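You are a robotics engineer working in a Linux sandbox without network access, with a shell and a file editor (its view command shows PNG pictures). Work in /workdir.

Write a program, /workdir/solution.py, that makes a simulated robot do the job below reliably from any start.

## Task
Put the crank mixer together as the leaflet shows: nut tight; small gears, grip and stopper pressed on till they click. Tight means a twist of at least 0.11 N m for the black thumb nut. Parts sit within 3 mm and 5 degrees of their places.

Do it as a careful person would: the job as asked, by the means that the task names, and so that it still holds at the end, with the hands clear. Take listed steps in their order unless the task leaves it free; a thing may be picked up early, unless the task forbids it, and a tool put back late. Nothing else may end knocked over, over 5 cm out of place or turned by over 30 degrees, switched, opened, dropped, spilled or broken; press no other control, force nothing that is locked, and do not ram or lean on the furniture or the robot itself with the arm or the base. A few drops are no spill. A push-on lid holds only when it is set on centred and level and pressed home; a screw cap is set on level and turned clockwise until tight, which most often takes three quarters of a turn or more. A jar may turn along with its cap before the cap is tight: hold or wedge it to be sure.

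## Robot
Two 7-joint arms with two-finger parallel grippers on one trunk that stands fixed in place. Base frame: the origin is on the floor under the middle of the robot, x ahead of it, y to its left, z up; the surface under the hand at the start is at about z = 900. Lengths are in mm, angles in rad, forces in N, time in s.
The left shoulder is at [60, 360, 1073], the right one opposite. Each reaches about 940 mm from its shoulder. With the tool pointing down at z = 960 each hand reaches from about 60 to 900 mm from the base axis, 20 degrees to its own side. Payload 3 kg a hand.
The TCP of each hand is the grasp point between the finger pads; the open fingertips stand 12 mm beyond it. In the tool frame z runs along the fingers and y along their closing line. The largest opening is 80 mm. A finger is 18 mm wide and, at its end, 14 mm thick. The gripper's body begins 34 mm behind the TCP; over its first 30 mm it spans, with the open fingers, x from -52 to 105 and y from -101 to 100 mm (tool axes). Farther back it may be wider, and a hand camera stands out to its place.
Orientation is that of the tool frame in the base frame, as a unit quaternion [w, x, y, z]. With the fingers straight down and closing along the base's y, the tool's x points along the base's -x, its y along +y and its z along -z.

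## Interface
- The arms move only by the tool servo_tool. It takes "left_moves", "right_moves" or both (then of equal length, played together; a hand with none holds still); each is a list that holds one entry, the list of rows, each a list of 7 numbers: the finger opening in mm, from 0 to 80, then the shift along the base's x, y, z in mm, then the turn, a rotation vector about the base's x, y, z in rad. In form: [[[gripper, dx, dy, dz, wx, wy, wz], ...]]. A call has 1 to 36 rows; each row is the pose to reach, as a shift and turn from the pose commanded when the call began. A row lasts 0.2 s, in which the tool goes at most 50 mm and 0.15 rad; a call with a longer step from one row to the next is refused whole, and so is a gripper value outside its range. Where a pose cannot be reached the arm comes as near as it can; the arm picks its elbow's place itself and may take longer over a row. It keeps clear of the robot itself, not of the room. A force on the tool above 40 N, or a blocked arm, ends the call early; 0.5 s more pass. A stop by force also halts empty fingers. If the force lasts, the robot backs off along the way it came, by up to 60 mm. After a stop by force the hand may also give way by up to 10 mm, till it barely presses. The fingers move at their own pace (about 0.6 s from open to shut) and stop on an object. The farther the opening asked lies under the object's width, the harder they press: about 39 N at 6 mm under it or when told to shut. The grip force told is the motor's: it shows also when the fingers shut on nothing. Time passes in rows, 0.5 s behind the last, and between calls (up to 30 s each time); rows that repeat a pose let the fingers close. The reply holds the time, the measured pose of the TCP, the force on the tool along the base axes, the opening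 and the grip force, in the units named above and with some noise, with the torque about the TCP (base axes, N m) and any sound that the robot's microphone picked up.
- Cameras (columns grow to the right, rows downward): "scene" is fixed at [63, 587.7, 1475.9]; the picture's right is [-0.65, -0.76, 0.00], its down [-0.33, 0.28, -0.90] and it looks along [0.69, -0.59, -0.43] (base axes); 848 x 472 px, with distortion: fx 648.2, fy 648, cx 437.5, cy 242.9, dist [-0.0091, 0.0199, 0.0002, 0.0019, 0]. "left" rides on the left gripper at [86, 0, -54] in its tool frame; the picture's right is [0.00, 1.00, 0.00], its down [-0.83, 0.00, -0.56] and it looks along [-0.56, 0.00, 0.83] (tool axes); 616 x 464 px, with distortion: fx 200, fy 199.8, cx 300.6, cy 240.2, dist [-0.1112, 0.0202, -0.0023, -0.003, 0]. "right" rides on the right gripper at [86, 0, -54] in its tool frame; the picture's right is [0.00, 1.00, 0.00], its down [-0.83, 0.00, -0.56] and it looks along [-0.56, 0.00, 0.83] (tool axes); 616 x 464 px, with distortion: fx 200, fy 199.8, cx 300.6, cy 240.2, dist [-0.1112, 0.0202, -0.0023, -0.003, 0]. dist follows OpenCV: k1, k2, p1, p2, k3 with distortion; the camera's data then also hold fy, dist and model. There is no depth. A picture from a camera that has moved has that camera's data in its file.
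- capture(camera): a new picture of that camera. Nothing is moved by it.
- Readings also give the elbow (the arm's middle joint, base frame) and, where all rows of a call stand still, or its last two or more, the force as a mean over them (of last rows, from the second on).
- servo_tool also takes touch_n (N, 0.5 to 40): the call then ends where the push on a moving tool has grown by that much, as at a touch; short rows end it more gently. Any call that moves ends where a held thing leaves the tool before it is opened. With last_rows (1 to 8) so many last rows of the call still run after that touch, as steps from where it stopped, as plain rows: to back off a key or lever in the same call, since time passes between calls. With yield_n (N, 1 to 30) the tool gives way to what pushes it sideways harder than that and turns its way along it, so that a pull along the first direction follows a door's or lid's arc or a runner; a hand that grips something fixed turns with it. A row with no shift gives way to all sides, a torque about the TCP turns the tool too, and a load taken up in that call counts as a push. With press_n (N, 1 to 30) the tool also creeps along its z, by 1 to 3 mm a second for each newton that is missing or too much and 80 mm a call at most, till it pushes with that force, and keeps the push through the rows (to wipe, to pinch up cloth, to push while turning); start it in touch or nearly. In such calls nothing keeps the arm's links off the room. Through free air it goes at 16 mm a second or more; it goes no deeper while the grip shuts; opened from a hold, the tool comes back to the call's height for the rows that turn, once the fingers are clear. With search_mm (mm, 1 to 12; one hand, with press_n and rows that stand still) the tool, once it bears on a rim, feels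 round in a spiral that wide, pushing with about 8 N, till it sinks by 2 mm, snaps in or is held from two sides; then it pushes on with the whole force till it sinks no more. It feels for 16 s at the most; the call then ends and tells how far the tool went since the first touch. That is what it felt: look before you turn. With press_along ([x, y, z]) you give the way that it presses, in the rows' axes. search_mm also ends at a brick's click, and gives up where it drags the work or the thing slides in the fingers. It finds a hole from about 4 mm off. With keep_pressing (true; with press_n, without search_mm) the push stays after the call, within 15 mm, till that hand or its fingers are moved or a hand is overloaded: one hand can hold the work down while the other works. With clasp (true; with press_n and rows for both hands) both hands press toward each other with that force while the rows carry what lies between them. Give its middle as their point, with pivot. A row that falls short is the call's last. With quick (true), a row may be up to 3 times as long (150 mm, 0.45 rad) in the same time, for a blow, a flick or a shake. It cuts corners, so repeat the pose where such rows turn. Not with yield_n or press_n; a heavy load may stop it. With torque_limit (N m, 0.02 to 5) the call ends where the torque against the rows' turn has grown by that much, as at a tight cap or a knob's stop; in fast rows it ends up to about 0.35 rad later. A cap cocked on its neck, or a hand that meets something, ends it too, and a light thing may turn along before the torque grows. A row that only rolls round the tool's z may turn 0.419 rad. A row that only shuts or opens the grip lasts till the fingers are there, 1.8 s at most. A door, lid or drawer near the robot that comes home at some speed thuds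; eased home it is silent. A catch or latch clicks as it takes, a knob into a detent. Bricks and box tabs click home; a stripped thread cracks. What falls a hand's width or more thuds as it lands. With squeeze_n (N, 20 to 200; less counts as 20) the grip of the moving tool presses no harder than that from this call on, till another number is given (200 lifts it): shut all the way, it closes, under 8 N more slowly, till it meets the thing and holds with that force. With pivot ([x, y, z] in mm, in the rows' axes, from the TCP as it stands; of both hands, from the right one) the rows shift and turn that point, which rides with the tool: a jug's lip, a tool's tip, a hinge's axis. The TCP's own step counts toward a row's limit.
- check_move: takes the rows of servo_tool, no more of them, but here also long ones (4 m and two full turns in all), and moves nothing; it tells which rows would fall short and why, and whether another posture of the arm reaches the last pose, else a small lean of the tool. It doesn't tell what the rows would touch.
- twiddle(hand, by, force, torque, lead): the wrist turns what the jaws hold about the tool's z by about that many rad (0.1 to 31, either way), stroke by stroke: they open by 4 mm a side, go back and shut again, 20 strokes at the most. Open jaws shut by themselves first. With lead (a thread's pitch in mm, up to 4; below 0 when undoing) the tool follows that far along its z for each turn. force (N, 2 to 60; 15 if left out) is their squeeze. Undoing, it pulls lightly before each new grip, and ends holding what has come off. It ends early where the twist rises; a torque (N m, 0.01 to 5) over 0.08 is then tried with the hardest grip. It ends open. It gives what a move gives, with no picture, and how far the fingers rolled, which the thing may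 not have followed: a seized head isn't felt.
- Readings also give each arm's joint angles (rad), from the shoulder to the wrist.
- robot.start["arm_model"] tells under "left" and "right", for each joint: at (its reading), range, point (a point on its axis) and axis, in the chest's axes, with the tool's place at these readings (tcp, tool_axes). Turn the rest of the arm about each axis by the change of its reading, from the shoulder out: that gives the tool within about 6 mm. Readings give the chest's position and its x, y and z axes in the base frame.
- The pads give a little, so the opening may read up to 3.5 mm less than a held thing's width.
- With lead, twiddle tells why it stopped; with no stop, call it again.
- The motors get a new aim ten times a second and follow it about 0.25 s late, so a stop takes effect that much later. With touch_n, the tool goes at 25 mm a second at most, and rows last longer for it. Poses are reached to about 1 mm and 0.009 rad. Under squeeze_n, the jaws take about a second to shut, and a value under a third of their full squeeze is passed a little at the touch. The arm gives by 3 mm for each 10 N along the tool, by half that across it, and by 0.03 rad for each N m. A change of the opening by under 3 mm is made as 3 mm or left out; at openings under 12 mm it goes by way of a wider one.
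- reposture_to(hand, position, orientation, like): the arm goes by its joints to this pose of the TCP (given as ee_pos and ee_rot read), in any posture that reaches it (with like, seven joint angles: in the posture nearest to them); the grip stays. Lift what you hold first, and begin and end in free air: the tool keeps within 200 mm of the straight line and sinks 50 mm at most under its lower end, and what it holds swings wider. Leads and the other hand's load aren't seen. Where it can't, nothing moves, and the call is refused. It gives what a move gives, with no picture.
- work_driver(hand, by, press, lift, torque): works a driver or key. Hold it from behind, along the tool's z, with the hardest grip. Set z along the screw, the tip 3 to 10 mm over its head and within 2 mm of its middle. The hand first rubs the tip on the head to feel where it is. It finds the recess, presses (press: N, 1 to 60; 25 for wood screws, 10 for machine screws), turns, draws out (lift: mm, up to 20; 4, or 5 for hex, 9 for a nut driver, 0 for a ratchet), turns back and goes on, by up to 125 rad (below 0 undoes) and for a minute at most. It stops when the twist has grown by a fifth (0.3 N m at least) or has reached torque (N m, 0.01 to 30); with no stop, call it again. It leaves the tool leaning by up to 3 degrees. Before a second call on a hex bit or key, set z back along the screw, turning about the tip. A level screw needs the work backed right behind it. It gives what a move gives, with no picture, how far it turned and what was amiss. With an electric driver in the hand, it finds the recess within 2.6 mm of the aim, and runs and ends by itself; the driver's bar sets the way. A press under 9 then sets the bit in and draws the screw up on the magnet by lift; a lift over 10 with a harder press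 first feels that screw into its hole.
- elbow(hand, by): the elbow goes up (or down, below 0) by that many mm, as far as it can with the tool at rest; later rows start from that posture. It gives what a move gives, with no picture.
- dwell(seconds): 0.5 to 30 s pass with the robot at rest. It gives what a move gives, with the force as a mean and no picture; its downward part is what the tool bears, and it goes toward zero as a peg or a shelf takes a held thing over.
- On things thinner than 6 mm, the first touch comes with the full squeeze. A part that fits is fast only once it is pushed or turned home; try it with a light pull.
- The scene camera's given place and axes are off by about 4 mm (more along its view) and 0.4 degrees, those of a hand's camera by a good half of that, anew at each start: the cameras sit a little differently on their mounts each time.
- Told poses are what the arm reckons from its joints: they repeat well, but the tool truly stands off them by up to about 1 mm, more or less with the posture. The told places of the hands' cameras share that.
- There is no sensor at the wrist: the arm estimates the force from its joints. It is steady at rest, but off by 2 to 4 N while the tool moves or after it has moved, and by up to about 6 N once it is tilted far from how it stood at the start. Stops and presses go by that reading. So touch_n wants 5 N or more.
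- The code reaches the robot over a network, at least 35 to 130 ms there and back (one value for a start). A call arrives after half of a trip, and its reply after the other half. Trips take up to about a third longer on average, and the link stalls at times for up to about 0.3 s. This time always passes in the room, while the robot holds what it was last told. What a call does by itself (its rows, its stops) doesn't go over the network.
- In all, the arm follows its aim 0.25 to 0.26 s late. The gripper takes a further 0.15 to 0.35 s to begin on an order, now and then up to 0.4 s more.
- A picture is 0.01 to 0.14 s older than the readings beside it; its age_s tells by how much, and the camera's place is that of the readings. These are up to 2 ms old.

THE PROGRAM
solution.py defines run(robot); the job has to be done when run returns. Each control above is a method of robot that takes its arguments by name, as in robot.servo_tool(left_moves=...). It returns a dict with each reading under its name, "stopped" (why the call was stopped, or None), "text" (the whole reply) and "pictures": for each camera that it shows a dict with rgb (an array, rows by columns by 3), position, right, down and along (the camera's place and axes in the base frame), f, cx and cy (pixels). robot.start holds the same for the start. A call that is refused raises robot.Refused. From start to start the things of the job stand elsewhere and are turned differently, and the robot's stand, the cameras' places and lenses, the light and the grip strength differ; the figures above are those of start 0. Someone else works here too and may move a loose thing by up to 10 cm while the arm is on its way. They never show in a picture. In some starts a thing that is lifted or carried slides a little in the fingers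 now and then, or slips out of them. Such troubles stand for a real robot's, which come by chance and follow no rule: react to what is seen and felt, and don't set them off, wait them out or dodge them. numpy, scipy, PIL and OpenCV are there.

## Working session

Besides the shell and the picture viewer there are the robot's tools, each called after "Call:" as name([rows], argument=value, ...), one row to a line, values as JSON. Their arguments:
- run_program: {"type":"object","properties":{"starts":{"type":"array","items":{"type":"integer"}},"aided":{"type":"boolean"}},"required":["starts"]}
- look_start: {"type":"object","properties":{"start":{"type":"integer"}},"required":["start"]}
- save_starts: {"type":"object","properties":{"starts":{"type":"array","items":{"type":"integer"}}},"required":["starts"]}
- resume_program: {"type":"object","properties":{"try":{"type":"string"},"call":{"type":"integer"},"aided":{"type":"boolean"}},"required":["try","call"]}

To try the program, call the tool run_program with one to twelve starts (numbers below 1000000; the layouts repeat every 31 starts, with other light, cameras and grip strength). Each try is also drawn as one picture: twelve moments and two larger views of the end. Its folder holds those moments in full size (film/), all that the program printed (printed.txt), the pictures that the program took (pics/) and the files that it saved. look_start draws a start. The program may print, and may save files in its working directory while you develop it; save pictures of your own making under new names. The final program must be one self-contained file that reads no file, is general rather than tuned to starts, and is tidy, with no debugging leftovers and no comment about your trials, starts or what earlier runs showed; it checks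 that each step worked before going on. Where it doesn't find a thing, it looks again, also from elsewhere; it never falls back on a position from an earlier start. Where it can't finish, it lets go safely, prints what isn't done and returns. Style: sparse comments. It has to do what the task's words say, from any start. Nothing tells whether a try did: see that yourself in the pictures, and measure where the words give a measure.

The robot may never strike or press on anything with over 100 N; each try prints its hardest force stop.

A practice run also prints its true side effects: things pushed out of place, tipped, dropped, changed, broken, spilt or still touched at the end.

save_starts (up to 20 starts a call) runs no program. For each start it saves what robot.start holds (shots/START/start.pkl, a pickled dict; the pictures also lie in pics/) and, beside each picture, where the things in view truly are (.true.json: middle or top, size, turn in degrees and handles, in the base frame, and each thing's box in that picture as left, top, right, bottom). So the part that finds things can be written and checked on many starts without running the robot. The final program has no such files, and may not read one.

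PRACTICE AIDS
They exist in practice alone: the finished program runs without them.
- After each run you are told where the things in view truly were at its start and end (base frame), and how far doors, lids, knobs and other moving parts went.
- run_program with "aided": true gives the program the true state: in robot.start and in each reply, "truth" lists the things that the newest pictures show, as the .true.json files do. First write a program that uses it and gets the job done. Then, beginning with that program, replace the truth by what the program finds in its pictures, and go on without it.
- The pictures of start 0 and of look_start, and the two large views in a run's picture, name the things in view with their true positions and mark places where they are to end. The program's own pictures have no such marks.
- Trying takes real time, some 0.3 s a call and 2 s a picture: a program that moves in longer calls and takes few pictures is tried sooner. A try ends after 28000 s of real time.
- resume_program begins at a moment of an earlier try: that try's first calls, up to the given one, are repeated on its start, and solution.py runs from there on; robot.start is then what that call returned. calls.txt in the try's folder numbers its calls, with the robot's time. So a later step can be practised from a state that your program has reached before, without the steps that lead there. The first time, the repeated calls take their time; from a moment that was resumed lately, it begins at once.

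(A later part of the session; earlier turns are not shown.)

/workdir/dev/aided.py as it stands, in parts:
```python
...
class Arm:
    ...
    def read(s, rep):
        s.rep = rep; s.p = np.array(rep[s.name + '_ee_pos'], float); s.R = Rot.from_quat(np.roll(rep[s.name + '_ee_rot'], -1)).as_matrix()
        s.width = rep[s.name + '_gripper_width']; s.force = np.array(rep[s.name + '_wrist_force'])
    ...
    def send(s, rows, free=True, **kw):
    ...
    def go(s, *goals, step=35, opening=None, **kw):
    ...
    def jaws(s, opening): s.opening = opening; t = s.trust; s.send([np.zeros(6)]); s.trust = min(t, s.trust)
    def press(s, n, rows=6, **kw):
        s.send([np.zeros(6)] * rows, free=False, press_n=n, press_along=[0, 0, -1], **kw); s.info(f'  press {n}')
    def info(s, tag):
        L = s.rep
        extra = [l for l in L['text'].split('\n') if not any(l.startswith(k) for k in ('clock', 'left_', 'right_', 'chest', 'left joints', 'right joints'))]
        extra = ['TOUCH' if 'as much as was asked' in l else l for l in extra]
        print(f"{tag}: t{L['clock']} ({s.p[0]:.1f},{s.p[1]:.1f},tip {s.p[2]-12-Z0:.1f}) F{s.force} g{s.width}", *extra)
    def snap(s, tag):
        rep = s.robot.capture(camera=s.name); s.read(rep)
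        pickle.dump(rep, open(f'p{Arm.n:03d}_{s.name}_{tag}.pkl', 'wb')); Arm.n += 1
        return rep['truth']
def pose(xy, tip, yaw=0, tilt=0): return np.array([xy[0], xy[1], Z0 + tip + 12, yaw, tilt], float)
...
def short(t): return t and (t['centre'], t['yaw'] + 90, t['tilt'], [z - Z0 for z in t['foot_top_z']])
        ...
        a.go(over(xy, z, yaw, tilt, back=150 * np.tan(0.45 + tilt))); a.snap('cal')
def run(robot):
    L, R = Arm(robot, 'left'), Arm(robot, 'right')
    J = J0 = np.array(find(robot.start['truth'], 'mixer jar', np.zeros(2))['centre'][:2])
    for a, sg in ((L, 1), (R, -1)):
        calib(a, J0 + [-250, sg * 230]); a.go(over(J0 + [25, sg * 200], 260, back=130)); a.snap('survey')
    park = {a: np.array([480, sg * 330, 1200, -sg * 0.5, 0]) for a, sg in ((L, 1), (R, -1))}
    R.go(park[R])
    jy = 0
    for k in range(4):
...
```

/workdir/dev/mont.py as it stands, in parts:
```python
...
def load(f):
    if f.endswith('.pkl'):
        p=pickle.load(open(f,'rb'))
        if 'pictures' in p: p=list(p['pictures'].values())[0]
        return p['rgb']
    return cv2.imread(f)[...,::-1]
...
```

Call:
run_program(starts=[0], aided=true)

```text
start 0: the program crashed; ended at 2 s after 2 calls; force stops 0; side effects: none; picture: runs/010_start0/film.png
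truly, at the start (base frame, mm): mixer jar middle [710.0, -10.0, 1010.0], turned -90.0 degrees; wire beater middle [835.0, 115.0, 1013.0], turned -90.0 degrees; wire beater middle [750.0, 115.0, 1013.0], turned -90.0 degrees; geared lid middle [780.0, 265.0, 991.0], turned -90.0 degrees; large yellow gear middle [640.0, 150.0, 979.0], turned -90.0 degrees; gear cover middle [805.0, -170.0, 973.0], turned -90.0 degrees; white crank middle [665.0, -169.0, 976.0], turned -90.0 degrees; small red gear middle [640.0, 305.0, 970.0], turned -90.0 degrees; small red gear middle [640.0, 240.0, 970.0], turned -90.0 degrees; black thumb nut middle [665.0, -280.0, 972.0], turned -90.0 degrees; red crank grip middle [805.0, -280.0, 980.0], turned -90.0 degrees; teal stopper middle [735.0, -345.0, 974.0], turned -90.0 degrees; pastry board middle [735.0, -10.0, 942.0], turned -90.0 degrees; kitchen scale tare button middle [714.0, 415.0, 919.0], slid to -0.0 (shut 0.0, open 2.0)
truly, at the end (base frame, mm): mixer jar middle [710.0, -10.0, 1010.0], turned -90.0 degrees; wire beater middle [835.0, 115.0, 1013.0], turned -90.0 degrees; wire beater middle [750.0, 115.0, 1013.0], turned -90.0 degrees; geared lid middle [780.0, 265.0, 991.0], turned -90.0 degrees; large yellow gear middle [640.0, 150.0, 979.0], turned -90.0 degrees; gear cover middle [805.0, -170.0, 973.0], turned -90.0 degrees; white crank middle [665.0, -169.0, 976.0], turned -90.0 degrees; small red gear middle [640.0, 305.0, 970.0], turned -90.0 degrees; small red gear middle [640.0, 240.0, 970.0], turned -90.0 degrees; black thumb nut middle [665.0, -280.0, 972.0], turned -90.0 degrees; red crank grip middle [805.0, -280.0, 980.0], turned -90.0 degrees; teal stopper middle [735.0, -345.0, 974.0], turned -90.0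 degrees; kitchen scale tare button middle [714.0, 415.0, 919.0], slid to -0.0 (shut 0.0, open 2.0); pastry board middle [735.0, -10.0, 942.0], turned -90.0 degrees; kitchen scale middle [800.0, 470.0, 909.0], turned -90.0 degrees
truly, parts that move: kitchen scale tare button slides from 0 (shut) to 2 (open) mm: -0 at the start, -0 to -0 on the way, -0 at the end
Traceback (most recent call last):
  File "solution.py", line 110, in run
    calib(a, J0 + [-250, sg * 230]); a.go(over(J0 + [25, sg * 200], 260, back=130)); a.snap('survey')
    ~~~~~^^^^^^^^^^^^^^^^^^^^^^^^^^
  File "solution.py", line 105, in calib
    a.go(over(xy, z, yaw, tilt, back=150 * np.tan(0.45 + tilt))); a.snap('cal')
                                                                  ~~~~~~^^^^^^^
  File "solution.py", line 52, in snap
    rep = s.robot.capture(camera=s.name); s.read(rep)
                                          ~~~~~~^^^^^
  File "solution.py", line 15, in read
    s.rep = rep; s.p = np.array(rep[s.name + '_ee_pos'], float); s.R = Rot.from_quat(np.roll(rep[s.name + '_ee_rot'], -1)).as_matrix()
                                ~~~^^^^^^^^^^^^^^^^^^^^
KeyError: 'left_ee_pos'
```

```bash
cd /workdir; cut -c1-420 $(ls -d runs/*/ | tail -1)printed.txt
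```

```text
Traceback (most recent call last):
  File "solution.py", line 110, in run
    calib(a, J0 + [-250, sg * 230]); a.go(over(J0 + [25, sg * 200], 260, back=130)); a.snap('survey')
    ~~~~~^^^^^^^^^^^^^^^^^^^^^^^^^^
  File "solution.py", line 105, in calib
    a.go(over(xy, z, yaw, tilt, back=150 * np.tan(0.45 + tilt))); a.snap('cal')
                                                                  ~~~~~~^^^^^^^
  File "solution.py", line 52, in snap
    rep = s.robot.capture(camera=s.name); s.read(rep)
                                          ~~~~~~^^^^^
  File "solution.py", line 15, in read
    s.rep = rep; s.p = np.array(rep[s.name + '_ee_pos'], float); s.R = Rot.from_quat(np.roll(rep[s.name + '_ee_rot'], -1)).as_matrix()
                                ~~~^^^^^^^^^^^^^^^^^^^^
KeyError: 'left_ee_pos'
```

```bash
cd /workdir; python3 -c "
import pickle
r=pickle.load(open('runs/008_start0/p000_left.pkl','rb')); print(r.keys(), r['text'], {k:v for k,v in r['pictures']['left'].items() if k!='rgb'})"
sed -i "s/rep = s.robot.capture(camera=s.name); s.read(rep)/rep = s.robot.capture(camera=s.name); rep['hand'] = (s.p, s.R, s.width)/" dev/aided.py; cp dev/aided.py solution.py
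```

```text
dict_keys(['stopped', 'text', 'taken', 'truth', 'pictures']) taken {'position': array([ 624.6,  -36.2, 1151.6]), 'right': array([-4.3e-03,  1.0e+00, -8.0e-04]), 'down': array([0.8264, 0.0041, 0.563 ]), 'along': array([ 0.5631,  0.0018, -0.8264]), 'f': 200.0, 'cx': 300.6, 'cy': 240.2, 'fy': 199.8, 'dist': array([-0.1112,  0.0202, -0.0023, -0.003 ,  0.    ]), 'model': 'radial', 'age_s': 0.032}
```

Call:
run_program(starts=[0], aided=true)

```text
start 0: the program crashed; ended at 426 s after 197 calls; force stops 0; side effects: none; picture: runs/011_start0/film.png
truly, at the start (base frame, mm): mixer jar middle [710.0, -10.0, 1010.0], turned -90.0 degrees; wire beater middle [835.0, 115.0, 1013.0], turned -90.0 degrees; wire beater middle [750.0, 115.0, 1013.0], turned -90.0 degrees; geared lid middle [780.0, 265.0, 991.0], turned -90.0 degrees; large yellow gear middle [640.0, 150.0, 979.0], turned -90.0 degrees; gear cover middle [805.0, -170.0, 973.0], turned -90.0 degrees; white crank middle [665.0, -169.0, 976.0], turned -90.0 degrees; small red gear middle [640.0, 305.0, 970.0], turned -90.0 degrees; small red gear middle [640.0, 240.0, 970.0], turned -90.0 degrees; black thumb nut middle [665.0, -280.0, 972.0], turned -90.0 degrees; red crank grip middle [805.0, -280.0, 980.0], turned -90.0 degrees; teal stopper middle [735.0, -345.0, 974.0], turned -90.0 degrees; pastry board middle [735.0, -10.0, 942.0], turned -90.0 degrees; kitchen scale tare button middle [714.0, 415.0, 919.0], slid to -0.0 (shut 0.0, open 2.0)
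truly, at the end (base frame, mm): mixer jar middle [692.0, 0.0, 1010.0], turned -98.0 degrees; wire beater middle [696.0, 26.0, 1023.0], turned -97.0 degrees; wire beater middle [688.0, -27.0, 1023.0], turned -100.0 degrees; geared lid middle [692.0, -1.0, 1076.0], turned -99.0 degrees; large yellow gear middle [692.0, -2.0, 1076.0], turned -100.0 degrees; gear cover middle [693.0, -2.0, 1070.0], turned -99.0 degrees; white crank middle [688.0, -26.0, 1091.0], turned -100.0 degrees; small red gear middle [696.0, 26.0, 1068.0], turned -99.0 degrees; small red gear middle [688.0, -28.0, 1068.0], turned -100.0 degrees; black thumb nut middle [692.0, -1.0, 1100.0], turned -100.0 degrees; red crank grip middle [517.0, -262.0, 910.0], turned 136.0 degrees; teal stopper middle [647.0, -2.0, 1071.0], turned -90.0 degrees; pastry board middle [735.0, -10.0, 942.0], turned -90.0 degrees; kitchen scale tare button middle [714.0, 415.0, 919.0], slid to -0.0 (shut 0.0, open 2.0); lid middle [1010.0, 0.0, 944.0], turned -82.0 degrees; cream cheese tub middle [1010.0, 0.0, 923.0], turned -82.0 degrees
truly, parts that move: kitchen scale tare button slides from 0 (shut) to 2 (open) mm: -0 at the start, -0 to -0 on the way, -0 at the end; dial turns from 0 (shut) to 355 (open) degrees: 0 at the start, 0 to 0 on the way, 0 at the end
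([693.0, 0.0, 1010.0], 0.0, 0, [0.0, 92.0])), ('white crank', ([690.0, -24.0, 1091.0], -6.0, 1, [114.0, 140.0])), ('black thumb nut', ([693.0, 0.0, 1100.0], 201.0, 0, [128.0, 144.0]))]
twiddle: t359.0 (692.1,0.5,tip 133.0) F[-0.7  0.5  0.4] g34.0 fingers rolled: 3.77 strokes: 4 stopped: the twist at the wrist rose to the torque asked for
[-0.07, -0.07, 0.21] [0.002, 0.869, -0.495, 0.002]
[('mixer jar', ([692.0, 0.0, 1010.0], -8.0, 0, [0.0, 92.0])), ('white crank', ([687.0, -24.0, 1091.0], -12.0, 1, [114.0, 140.0])), ('black thumb nut', ([692.0, 0.0, 1100.0], -12.0, 0, [128.0, 144.0]))]
  -> nut ([692.0, 0.0, 1100.0], -12.0, 0, [128.0, 144.0])
OFF [ 693.   -52.  1113.     1.6    0. ]: t374.9 (692.9,-51.2,tip 140.2) F[-1.8 -0.2  6. ] g20.7
grip down: t374.9 (692.9,-51.2,tip 140.2) F[-1.8 -0.2  6. ] g20.7
  press 12: t376.6 (692.9,-51.3,tip 140.0) F[-2.1 -0.9 12.3] g20.7
  press 20: t378.4 (693.1,-51.3,tip 139.8) F[-2.8 -1.8 20.1] g20.7
  press 28: t380.1 (693.4,-51.9,tip 139.2) F[-1.  -2.6 27.4] g20.7
OFF [ 693.3  -51.9 1150.7    1.6    0. ]: t382.9 (692.8,-51.2,tip 156.5) F[-1.1 -1.   0.6] g39.7
  -> grip ([700.0, -180.0, 979.0], 27.0, 65, [-4.0, 34.0])
stopper blocked: t398.1 (648.3,0.1,tip 112.5) F[-0.8  0.8  3.7] g19.7 TOUCH
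  press 8: t415.2 (644.9,-0.7,tip 106.8) F[-3.   2.1  7.7] g19.7 the right tool went since the first touch: [-3.4, -0.9, -5.0]
stopper down: t416.5 (645.6,-1.6,tip 106.6) F[-2.9  0.8  2. ] g19.7 TOUCH
  press 12: t418.4 (645.6,-2.3,tip 106.6) F[-5.4 -0.1 12.5] g19.7
  press 20: t420.1 (645.5,-2.3,tip 106.6) F[-4.9 -1.2 19.9] g19.7
  press 28: t421.9 (645.6,-2.2,tip 106.6) F[-5.1 -3.6 28.7] g19.7
OFF [ 6.4660e+02 -2.1000e+00  1.1525e+03  0.0000e+00  2.0000e-01]: t424.4 (645.7,-2.6,tip 159.5) F[-2.5 -0.7  0.9] g39.7
  -> stopper ([647.0, -2.0, 1071.0], 0.0, 0, [97.0, 118.0])
Traceback (most recent call last):
  File "solution.py", line 160, in run
    a.go(over(J, 240, 0.5, 0, back=110)); print([(t['name'], short(t)) for t in a.snap('end')])
                                                             ~~~~~^^^
  File "solution.py", line 63, in short
    def short(t): return t and (t['centre'], t['yaw'] + 90, t['tilt'], [z - Z0 for z in t['foot_top_z']])
                                             ~^^^^^^^
KeyError: 'yaw'
```

```bash
cd /workdir; cut -c1-420 $(ls -d runs/*/ | tail -1)printed.txt
```

```text
wall: t35.7 (667.8,31.7,tip 70.1) F[-0.4  0.1  0.5] g3.2
slid: t37.0 (651.0,41.5,tip 70.4) F[ 0.7 -1.9  0.6] g3.2
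beater0 down: t56.5 (693.3,-27.2,tip 76.2) F[-1.5  0.7  2.1] g10.8
  -> beater0 ([693.0, -27.0, 1022.0], 1.0, 0, [9.0, 108.0])
beater1 down: t72.5 (692.9,26.8,tip 75.5) F[-0.9 -0.4  2.4] g10.8
  -> beater1 ([693.0, 27.0, 1022.0], 1.0, 0, [9.0, 108.0])
lid down: t88.8 (693.0,-0.3,tip 112.8) F[-0.6  0.9  1.3] g7.2
  -> lid ([693.0, 0.0, 1076.0], 0.0, 0, [85.0, 139.0])
red0 down: t103.9 (693.2,-27.0,tip 110.0) F[-0.4  0.4 -0.1] g15.6
  -> red0 ([693.0, -27.0, 1069.0], 0.0, 0, [99.0, 112.0])
  press 20: t110.5 (692.9,-27.4,tip 111.3) F[-0.5  0.7 20.3] g0.0 heard: snap
OFF [ 692.9  -27.4 1112.3   -1.6    0. ]: t112.0 (692.9,-27.3,tip 123.2) F[-0.6 -0.8 -0.5] g0.0
  -> red0p ([693.0, -27.0, 1068.0], 0.0, 0, [98.0, 111.0])
red1 down: t125.3 (693.4,26.8,tip 109.7) F[0.3 0.1 0.6] g15.8
  -> red1 ([693.0, 27.0, 1069.0], -1.0, 0, [99.0, 112.0])
  press 20: t131.8 (693.2,26.6,tip 111.1) F[ 0.1  0.1 19.6] g0.0 heard: snap
OFF [ 693.2   26.6 1112.1   -1.6    0. ]: t133.3 (693.0,27.2,tip 123.3) F[-0.5 -0.9 -0.7] g0.0
  -> red1p ([693.0, 27.0, 1068.0], -1.0, 0, [98.0, 111.0])
yellow down: t147.0 (693.3,-0.2,tip 115.8) F[0.2 0.2 3.1] g13.1
  -> yellow ([692.0, 0.0, 1076.0], 0.0, 0, [97.0, 127.0])
cover down: t168.5 (693.1,0.3,tip 100.4) F[-0.9 -0.6  4.6] g57.4
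  -> cover ([693.0, 0.0, 1070.0], 0.0, 0, [97.0, 114.0])
OFF [ 693.     0.  1089.5    1.6    0. ]: t183.8 (693.4,0.1,tip 116.5) F[-1.9 -0.2  5.5] g23.0
crank down: t183.8 (693.4,0.1,tip 116.5) F[-1.9 -0.2  5.5] g23.0
OFF [ 693.4    0.  1127.6    1.6    0. ]: t186.2 (693.1,0.2,tip 147.4) F[-0.5 -0.8  1.3] g40.0
  -> crank ([693.0, -23.0, 1091.0], 0.0, 1, [114.0, 140.0])
nut down: t200.6 (692.6,0.1,tip 138.6) F[-1.3 -0.6  1.6] g21.0 TOUCH
twiddle: t263.1 (692.9,-0.3,tip 135.7) F[-0.4 -0.1  0. ] g34.4 fingers rolled: 18.5 strokes: 7
[0.11, 0.06, 0.01] [0.006, 0.579, 0.815, 0.002]
[('mixer jar', ([693.0, 0.0, 1010.0], 0.0, 0, [0.0, 92.0])), ('white crank', ([691.0, -24.0, 1091.0], -5.0, 1, [114.0, 140.0])), ('black thumb nut', ([693.0, 0.0, 1103.0], 20.0, 0, [131.0, 147.0]))]
twiddle: t324.7 (692.5,0.6,tip 133.8) F[-0.1  0.2  0.4] g34.4 fingers rolled: 15.708 strokes: 6
[-0.04, -0.11, 0.08] [0.005, 0.581, 0.814, -0.004]
[('mixer jar', ([693.0, 0.0, 1010.0], 0.0, 0, [0.0, 92.0])), ('white crank', ([690.0, -24.0, 1091.0], -6.0, 1, [114.0, 140.0])), ('black thumb nut', ([693.0, 0.0, 1100.0], 201.0, 0, [128.0, 144.0]))]
twiddle: t359.0 (692.1,0.5,tip 133.0) F[-0.7  0.5  0.4] g34.0 fingers rolled: 3.77 strokes: 4 stopped: the twist at the wrist rose to the torque asked for
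[-0.07, -0.07, 0.21] [0.002, 0.869, -0.495, 0.002]
[('mixer jar', ([692.0, 0.0, 1010.0], -8.0, 0, [0.0, 92.0])), ('white crank', ([687.0, -24.0, 1091.0], -12.0, 1, [114.0, 140.0])), ('black thumb nut', ([692.0, 0.0, 1100.0], -12.0, 0, [128.0, 144.0]))]
  -> nut ([692.0, 0.0, 1100.0], -12.0, 0, [128.0, 144.0])
OFF [ 693.   -52.  1113.     1.6    0. ]: t374.9 (692.9,-51.2,tip 140.2) F[-1.8 -0.2  6. ] g20.7
grip down: t374.9 (692.9,-51.2,tip 140.2) F[-1.8 -0.2  6. ] g20.7
  press 12: t376.6 (692.9,-51.3,tip 140.0) F[-2.1 -0.9 12.3] g20.7
  press 20: t378.4 (693.1,-51.3,tip 139.8) F[-2.8 -1.8 20.1] g20.7
  press 28: t380.1 (693.4,-51.9,tip 139.2) F[-1.  -2.6 27.4] g20.7
OFF [ 693.3  -51.9 1150.7    1.6    0. ]: t382.9 (692.8,-51.2,tip 156.5) F[-1.1 -1.   0.6] g39.7
  -> grip ([700.0, -180.0, 979.0], 27.0, 65, [-4.0, 34.0])
stopper blocked: t398.1 (648.3,0.1,tip 112.5) F[-0.8  0.8  3.7] g19.7 TOUCH
  press 8: t415.2 (644.9,-0.7,tip 106.8) F[-3.   2.1  7.7] g19.7 the right tool went since the first touch: [-3.4, -0.9, -5.0]
stopper down: t416.5 (645.6,-1.6,tip 106.6) F[-2.9  0.8  2. ] g19.7 TOUCH
  press 12: t418.4 (645.6,-2.3,tip 106.6) F[-5.4 -0.1 12.5] g19.7
  press 20: t420.1 (645.5,-2.3,tip 106.6) F[-4.9 -1.2 19.9] g19.7
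  press 28: t421.9 (645.6,-2.2,tip 106.6) F[-5.1 -3.6 28.7] g19.7
OFF [ 6.4660e+02 -2.1000e+00  1.1525e+03  0.0000e+00  2.0000e-01]: t424.4 (645.7,-2.6,tip 159.5) F[-2.5 -0.7  0.9] g39.7
  -> stopper ([647.0, -2.0, 1071.0], 0.0, 0, [97.0, 118.0])
Traceback (most recent call last):
  File "solution.py", line 160, in run
    a.go(over(J, 240, 0.5, 0, back=110)); print([(t['name'], short(t)) for t in a.snap('end')])
                                                             ~~~~~^^^
  File "solution.py", line 63, in short
    def short(t): return t and (t['centre'], t['yaw'] + 90, t['tilt'], [z - Z0 for z in t['foot_top_z']])
                                             ~^^^^^^^
KeyError: 'yaw'
```

```bash
cd /workdir; ls -l --time-style=full-iso runs/011_start0/*.pkl | awk '{print $7,$9}' | sed 's/\.[0-9]* runs.*\// /' | awk 'NR%6==1' | tr '\n' ' '; echo; awk '{print}' runs/011_start0/calls.txt | sed -n '150,175p' | tr '\n' ';'; ls runs/011_start0/*.pkl | sed 's/.*\///; s/.pkl//' | tr '\n' ' '
```

```text
13:19:09 p000_left_cal.pkl 13:19:32 p006_right_cal.pkl 13:19:57 p012_left_wall.pkl 13:20:47 p018_left_beater0_done.pkl 13:21:33 p024_left_lid_lift.pkl 13:22:14 p030_left_red0_done.pkl 13:23:19 p036_left_red1p_done.pkl 13:24:09 p042_right_cover_lift.pkl 13:25:01 p048_right_crank_done.pkl 13:32:13 p054_right_nut_tw.pkl 13:33:27 p060_right_stopper_pre.pkl 
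150 194.2 s servo_tool;151 194.3 s capture;152 198.2 s servo_tool;153 198.2 s capture;154 200.6 s servo_tool;155 263.1 s twiddle;156 263.2 s capture;157 324.7 s twiddle;158 324.7 s capture;159 359.0 s twiddle;160 359.0 s capture;161 360.0 s servo_tool;162 360.8 s servo_tool;163 360.8 s capture;164 364.0 s servo_tool;165 364.0 s capture;166 366.1 s servo_tool;167 367.7 s servo_tool;168 368.7 s servo_tool;169 368.7 s capture;170 372.3 s servo_tool;171 372.3 s capture;172 374.9 s servo_tool;173 376.6 s servo_tool;174 378.4 s servo_tool;175 380.1 s servo_tool;p000_left_cal p001_left_cal p002_left_cal p003_left_cal p004_left_survey p005_right_cal p006_right_cal p007_right_cal p008_right_cal p009_right_survey p010_left_jar p011_left_jar2 p012_left_wall p013_left_jar p014_left_jar2 p015_left_beater0_pre p016_left_beater0_lift p017_left_beater0_over p018_left_beater0_done p019_left_beater1_pre p020_left_beater1_lift p021_left_beater1_over p022_left_beater1_done p023_left_lid_pre p024_left_lid_lift p025_left_lid_over p026_left_lid_done p027_left_red0_pre p028_left_red0_lift p029_left_red0_over p030_left_red0_done p031_left_red0p_done p032_left_red1_pre p033_left_red1_lift p034_left_red1_over p035_left_red1_done p036_left_red1p_done p037_left_yellow_pre p038_left_yellow_lift p039_left_yellow_over p040_left_yellow_done p041_right_cover_pre p042_right_cover_lift p043_right_cover_over p044_right_cover_done p045_right_crank_pre p046_right_crank_lift p047_right_crank_over p048_right_crank_done p049_right_nut_pre p050_right_nut_lift p051_right_nut_over p052_right_nut_tw p053_right_nut_tw p054_right_nut_tw p055_right_nut_done p056_right_grip_pre p057_right_grip_lift p058_right_grip_over p059_right_grip_done p060_right_stopper_pre p061_right_stopper_lift p062_right_stopper_over p063_right_stopper_done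 p064_right_end 
```

View /workdir/runs/011_start0/film.png

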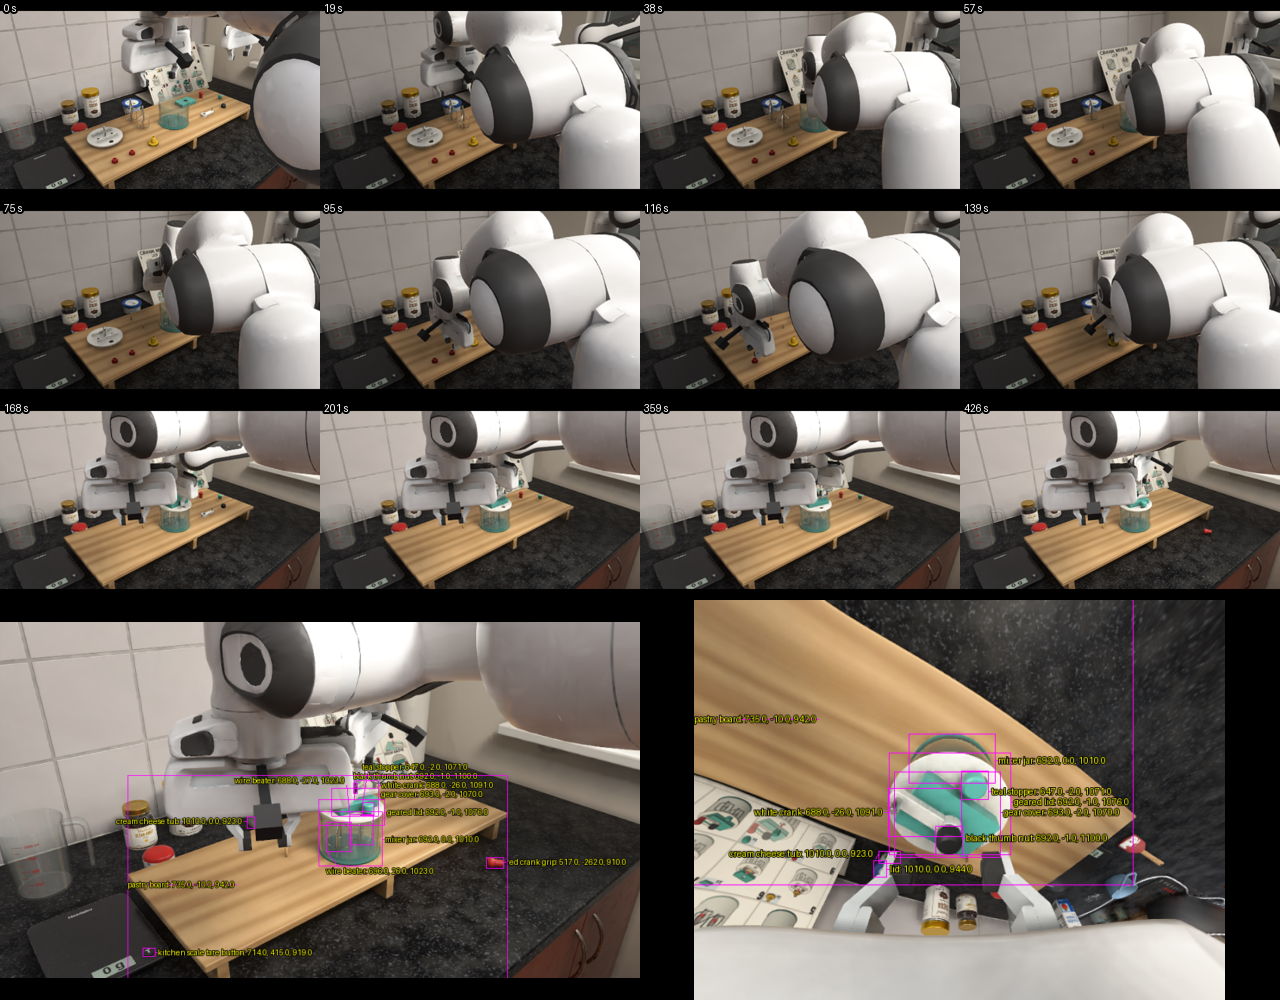

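```bash
cd /workdir; python3 - <<'E'
s=open('dev/aided.py').read()
open('dev/lib.py','w').write(s[:s.index('def run(robot)')])
E
cat dev/lib.py > solution.py; cat >> solution.py <<'E'
def roll(a, by, rate, free=True, **kw):
    n = int(np.ceil(abs(by) / rate)); y0 = np.arctan2(-a.R[0, 1], a.R[1, 1])
    rep = a.send([np.array([0, 0, 0, 0, 0, by * (i + 1) / n]) for i in range(n)], free=free, **kw)
    y1 = np.arctan2(-a.R[0, 1], a.R[1, 1])
    a.at[3] += by if not rep['stopped'] else -((y0 - y1 + 0.05) % (2 * np.pi) - 0.05)
    return rep
def st(a, tag):
    T = a.snap(tag); print('   ', [(t['name'][-5:], short(t)) for t in T if t['name'] in ('black thumb nut', 'white crank', 'mixer jar')])
def run(robot):
    robot.start.update(robot.servo_tool(right_moves=[[[0, 0, 0, 0, 0, 0, 0]]]))
    a = Arm(robot, 'right'); a.opening = 0; J = np.array([693., 0])
    roll(a, 4.0 - a.at[3], 0.4); a.go(pose(J, 143, 4.0)); a.info('hover')
    a.go(pose(J, 136, 4.0), step=1.5, touch_n=6); a.info('down'); st(a, 'down')
    for k in range(10):
        rep = roll(a, -1.3 - a.at[3], 0.4 if k < 5 else 0.2, free=False, press_n=5, torque_limit=0.1)
        a.info(f'stroke {k} yaw {a.at[3]:.2f} M{rep["right_moment"]}'); st(a, 'stroke')
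        if rep['stopped']: break
        z = a.p[2]; a.jaws(34); roll(a, 4.0 - a.at[3], 0.41); a.go(pose(J, z - 12 - Z0, 4.0)); a.jaws(0); a.info(f'  regrip M{a.rep["right_moment"]}')
    a.press(15); print(a.rep['right_moment'])
    for k in range(12):
        rep = roll(a, -0.04, 0.02, free=False, press_n=15)
        a.info(f'more yaw {np.arctan2(-a.R[0, 1], a.R[1, 1]):.3f} M{rep["right_moment"]}')
        if k % 3 == 2: st(a, 'more')
E
```

```text
(no output)
```

Call:
resume_program(try="runs/011_start0", call=153, aided=true)

```text
start 0: the program ran to its end; ended at 241 s after 36 calls; force stops 0; side effects: mixer nut is still touched; picture: runs/012_start0/film.png
truly, at the start (base frame, mm): mixer jar middle [710.0, -10.0, 1010.0], turned -90.0 degrees; wire beater middle [835.0, 115.0, 1013.0], turned -90.0 degrees; wire beater middle [750.0, 115.0, 1013.0], turned -90.0 degrees; geared lid middle [780.0, 265.0, 991.0], turned -90.0 degrees; large yellow gear middle [640.0, 150.0, 979.0], turned -90.0 degrees; gear cover middle [805.0, -170.0, 973.0], turned -90.0 degrees; white crank middle [665.0, -169.0, 976.0], turned -90.0 degrees; small red gear middle [640.0, 305.0, 970.0], turned -90.0 degrees; small red gear middle [640.0, 240.0, 970.0], turned -90.0 degrees; black thumb nut middle [665.0, -280.0, 972.0], turned -90.0 degrees; red crank grip middle [805.0, -280.0, 980.0], turned -90.0 degrees; teal stopper middle [735.0, -345.0, 974.0], turned -90.0 degrees; pastry board middle [735.0, -10.0, 942.0], turned -90.0 degrees; kitchen scale tare button middle [714.0, 415.0, 919.0], slid to -0.0 (shut 0.0, open 2.0)
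truly, at the end (base frame, mm): mixer jar middle [693.0, 0.0, 1010.0], turned -90.0 degrees; wire beater middle [693.0, 27.0, 1022.0], turned -89.0 degrees; wire beater middle [693.0, -27.0, 1022.0], turned -89.0 degrees; geared lid middle [693.0, 0.0, 1076.0], turned -91.0 degrees; large yellow gear middle [693.0, 0.0, 1076.0], turned -91.0 degrees; gear cover middle [693.0, 0.0, 1070.0], turned -91.0 degrees; white crank middle [693.0, -25.0, 1091.0], turned -90.0 degrees; small red gear middle [693.0, 27.0, 1068.0], turned -91.0 degrees; small red gear middle [693.0, -27.0, 1068.0], turned -90.0 degrees; black thumb nut middle [693.0, 0.0, 1105.0], turned 61.0 degrees; red crank grip middle [805.0, -280.0, 980.0], turned -90.0 degrees; teal stopper middle [735.0, -345.0, 974.0], turned -90.0 degrees; pastry board middle [735.0, -10.0, 942.0], turned -90.0 degrees; lid middle [1010.0, 0.0, 944.0], turned -82.0 degrees; cream cheese tub middle [1010.0, 0.0, 923.0], turned -82.0 degrees; kitchen scale tare button middle [714.0, 415.0, 919.0], slid to -0.0 (shut 0.0, open 2.0)
truly, parts that move: kitchen scale tare button slides from 0 (shut) to 2 (open) mm: -0 at the start, -0 to -0 on the way, -0 at the end; dial turns from 0 (shut) to 355 (open) degrees: 0 at the start, 0 to 0 on the way, 0 at the end
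 ('crank', ([693.0, -25.0, 1091.0], -1.0, 1, [114.0, 140.0])), ('b nut', ([694.0, -1.0, 1105.0], 251.0, 0, [133.0, 149.0]))]
  regrip M[0.07, -0.01, 0.05]: t225.6 (693.4,0.1,tip 137.3) F[-0.7 -0.6  0.5] g20.9
stroke 2 yaw 2.74 M[0.06, -0.11, 0.06]: t227.4 (693.4,-0.1,tip 137.0) F[-0.7 -0.7  0.6] g20.9 stopped in row 4 (right hand): the torque grew by the amount asked; the commanded pose is now the measured one
    [('r jar', ([693.0, 0.0, 1010.0], 0.0, 0, [0.0, 92.0])), ('crank', ([693.0, -25.0, 1091.0], 0.0, 1, [114.0, 140.0])), ('b nut', ([693.0, 0.0, 1105.0], 179.0, 0, [133.0, 149.0]))]
  press 15: t229.2 (693.3,-0.1,tip 137.0) F[ 0.7 -0.8 14.7] g20.9
[-0.05, 0.0, 0.05]
more yaw 2.696 M[-0.08, 0.08, -0.03]: t230.2 (693.3,-0.1,tip 136.9) F[ 0.6 -0.7 15.2] g20.9
more yaw 2.655 M[0.13, -0.03, 0.08]: t231.2 (693.3,-0.1,tip 136.9) F[-0.2 -1.8 15.5] g20.9
more yaw 2.615 M[-0.07, -0.01, 0.12]: t232.4 (693.3,-0.1,tip 136.9) F[-0.7  0.  15.4] g20.9
    [('r jar', ([693.0, 0.0, 1010.0], 0.0, 0, [0.0, 92.0])), ('crank', ([693.0, -25.0, 1091.0], 0.0, 1, [114.0, 140.0])), ('b nut', ([693.0, 0.0, 1105.0], 172.0, 0, [133.0, 149.0]))]
more yaw 2.576 M[0.13, 0.02, 0.05]: t233.4 (693.3,-0.1,tip 136.9) F[-0.8  0.4 15.6] g20.9
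more yaw 2.537 M[0.11, -0.11, 0.14]: t234.3 (693.4,-0.1,tip 136.8) F[-0.4 -0.2 13.2] g20.9
more yaw 2.492 M[-0.06, -0.12, 0.2]: t235.3 (693.3,-0.2,tip 136.8) F[-0.3 -0.2 15.2] g20.9
    [('r jar', ([693.0, 0.0, 1010.0], 0.0, 0, [0.0, 92.0])), ('crank', ([693.0, -25.0, 1091.0], 0.0, 1, [114.0, 140.0])), ('b nut', ([693.0, 0.0, 1105.0], 165.0, 0, [133.0, 149.0]))]
more yaw 2.456 M[0.08, 0.1, 0.11]: t236.3 (693.3,-0.2,tip 136.8) F[-1.  -0.5 16.2] g20.9
more yaw 2.411 M[0.13, 0.05, 0.02]: t237.2 (693.3,-0.1,tip 136.8) F[-0.5 -0.6 15.8] g20.9
more yaw 2.379 M[0.02, 0.0, 0.01]: t238.2 (693.3,-0.2,tip 136.8) F[-0.6 -0.2 13.7] g20.9
    [('r jar', ([693.0, 0.0, 1010.0], 0.0, 0, [0.0, 92.0])), ('crank', ([693.0, -25.0, 1091.0], 0.0, 1, [114.0, 140.0])), ('b nut', ([693.0, 0.0, 1105.0], 158.0, 0, [133.0, 149.0]))]
more yaw 2.333 M[0.02, -0.06, 0.0]: t239.2 (693.3,-0.2,tip 136.8) F[-2.8 -0.8 14.9] g20.9
more yaw 2.298 M[0.12, 0.07, 0.07]: t240.2 (693.3,-0.1,tip 136.8) F[-1.1 -0.1 14.7] g20.9
more yaw 2.257 M[-0.03, 0.12, 0.01]: t241.1 (693.1,-0.3,tip 136.6) F[-1.   0.9 14.8] g20.9
    [('r jar', ([693.0, 0.0, 1010.0], 0.0, 0, [0.0, 92.0])), ('crank', ([693.0, -25.0, 1091.0], 0.0, 1, [114.0, 140.0])), ('b nut', ([693.0, 0.0, 1105.0], 151.0, 0, [133.0, 149.0]))]
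```

```bash
cd /workdir; cut -c1-300 $(ls -d runs/*/ | tail -1)printed.txt | head -24
```

```text
hover: t202.1 (693.0,0.3,tip 142.6) F[-0.9 -0.1 -0.1] g21.0
down: t203.7 (693.4,-0.2,tip 138.6) F[-1.9 -0.4  3.9] g21.0
    [('r jar', ([693.0, 0.0, 1010.0], 0.0, 0, [0.0, 92.0])), ('crank', ([693.0, -25.0, 1091.0], 1.0, 1, [114.0, 140.0])), ('b nut', ([693.0, 0.0, 1107.0], 139.0, 0, [135.0, 151.0]))]
stroke 0 yaw -1.30 M[0.03, -0.05, 0.08]: t208.1 (693.0,-0.6,tip 137.5) F[-0.1  0.3  4.3] g21.0
    [('r jar', ([693.0, 0.0, 1010.0], 0.0, 0, [0.0, 92.0])), ('crank', ([693.0, -26.0, 1091.0], 0.0, 1, [114.0, 140.0])), ('b nut', ([693.0, -1.0, 1106.0], 195.0, 0, [134.0, 150.0]))]
  regrip M[0.22, -0.26, 0.12]: t214.5 (693.1,0.7,tip 137.8) F[-1.  -1.2 -0.4] g21.0
stroke 1 yaw -1.30 M[0.06, -0.05, 0.19]: t218.7 (693.4,0.6,tip 136.9) F[-0.3 -0.3  5.1] g21.0
    [('r jar', ([693.0, 0.0, 1010.0], 0.0, 0, [0.0, 92.0])), ('crank', ([693.0, -25.0, 1091.0], -1.0, 1, [114.0, 140.0])), ('b nut', ([694.0, -1.0, 1105.0], 251.0, 0, [133.0, 149.0]))]
  regrip M[0.07, -0.01, 0.05]: t225.6 (693.4,0.1,tip 137.3) F[-0.7 -0.6  0.5] g20.9
stroke 2 yaw 2.74 M[0.06, -0.11, 0.06]: t227.4 (693.4,-0.1,tip 137.0) F[-0.7 -0.7  0.6] g20.9 stopped in row 4 (right hand): the torque grew by the amount asked; the commanded pose is now the measured one
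    [('r jar', ([693.0, 0.0, 1010.0], 0.0, 0, [0.0, 92.0])), ('crank', ([693.0, -25.0, 1091.0], 0.0, 1, [114.0, 140.0])), ('b nut', ([693.0, 0.0, 1105.0], 179.0, 0, [133.0, 149.0]))]
  press 15: t229.2 (693.3,-0.1,tip 137.0) F[ 0.7 -0.8 14.7] g20.9
[-0.05, 0.0, 0.05]
more yaw 2.696 M[-0.08, 0.08, -0.03]: t230.2 (693.3,-0.1,tip 136.9) F[ 0.6 -0.7 15.2] g20.9
more yaw 2.655 M[0.13, -0.03, 0.08]: t231.2 (693.3,-0.1,tip 136.9) F[-0.2 -1.8 15.5] g20.9
more yaw 2.615 M[-0.07, -0.01, 0.12]: t232.4 (693.3,-0.1,tip 136.9) F[-0.7  0.  15.4] g20.9
    [('r jar', ([693.0, 0.0, 1010.0], 0.0, 0, [0.0, 92.0])), ('crank', ([693.0, -25.0, 1091.0], 0.0, 1, [114.0, 140.0])), ('b nut', ([693.0, 0.0, 1105.0], 172.0, 0, [133.0, 149.0]))]
more yaw 2.576 M[0.13, 0.02, 0.05]: t233.4 (693.3,-0.1,tip 136.9) F[-0.8  0.4 15.6] g20.9
more yaw 2.537 M[0.11, -0.11, 0.14]: t234.3 (693.4,-0.1,tip 136.8) F[-0.4 -0.2 13.2] g20.9
more yaw 2.492 M[-0.06, -0.12, 0.2]: t235.3 (693.3,-0.2,tip 136.8) F[-0.3 -0.2 15.2] g20.9
    [('r jar', ([693.0, 0.0, 1010.0], 0.0, 0, [0.0, 92.0])), ('crank', ([693.0, -25.0, 1091.0], 0.0, 1, [114.0, 140.0])), ('b nut', ([693.0, 0.0, 1105.0], 165.0, 0, [133.0, 149.0]))]
more yaw 2.456 M[0.08, 0.1, 0.11]: t236.3 (693.3,-0.2,tip 136.8) F[-1.  -0.5 16.2] g20.9
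more yaw 2.411 M[0.13, 0.05, 0.02]: t237.2 (693.3,-0.1,tip 136.8) F[-0.5 -0.6 15.8] g20.9
more yaw 2.379 M[0.02, 0.0, 0.01]: t238.2 (693.3,-0.2,tip 136.8) F[-0.6 -0.2 13.7] g20.9
```

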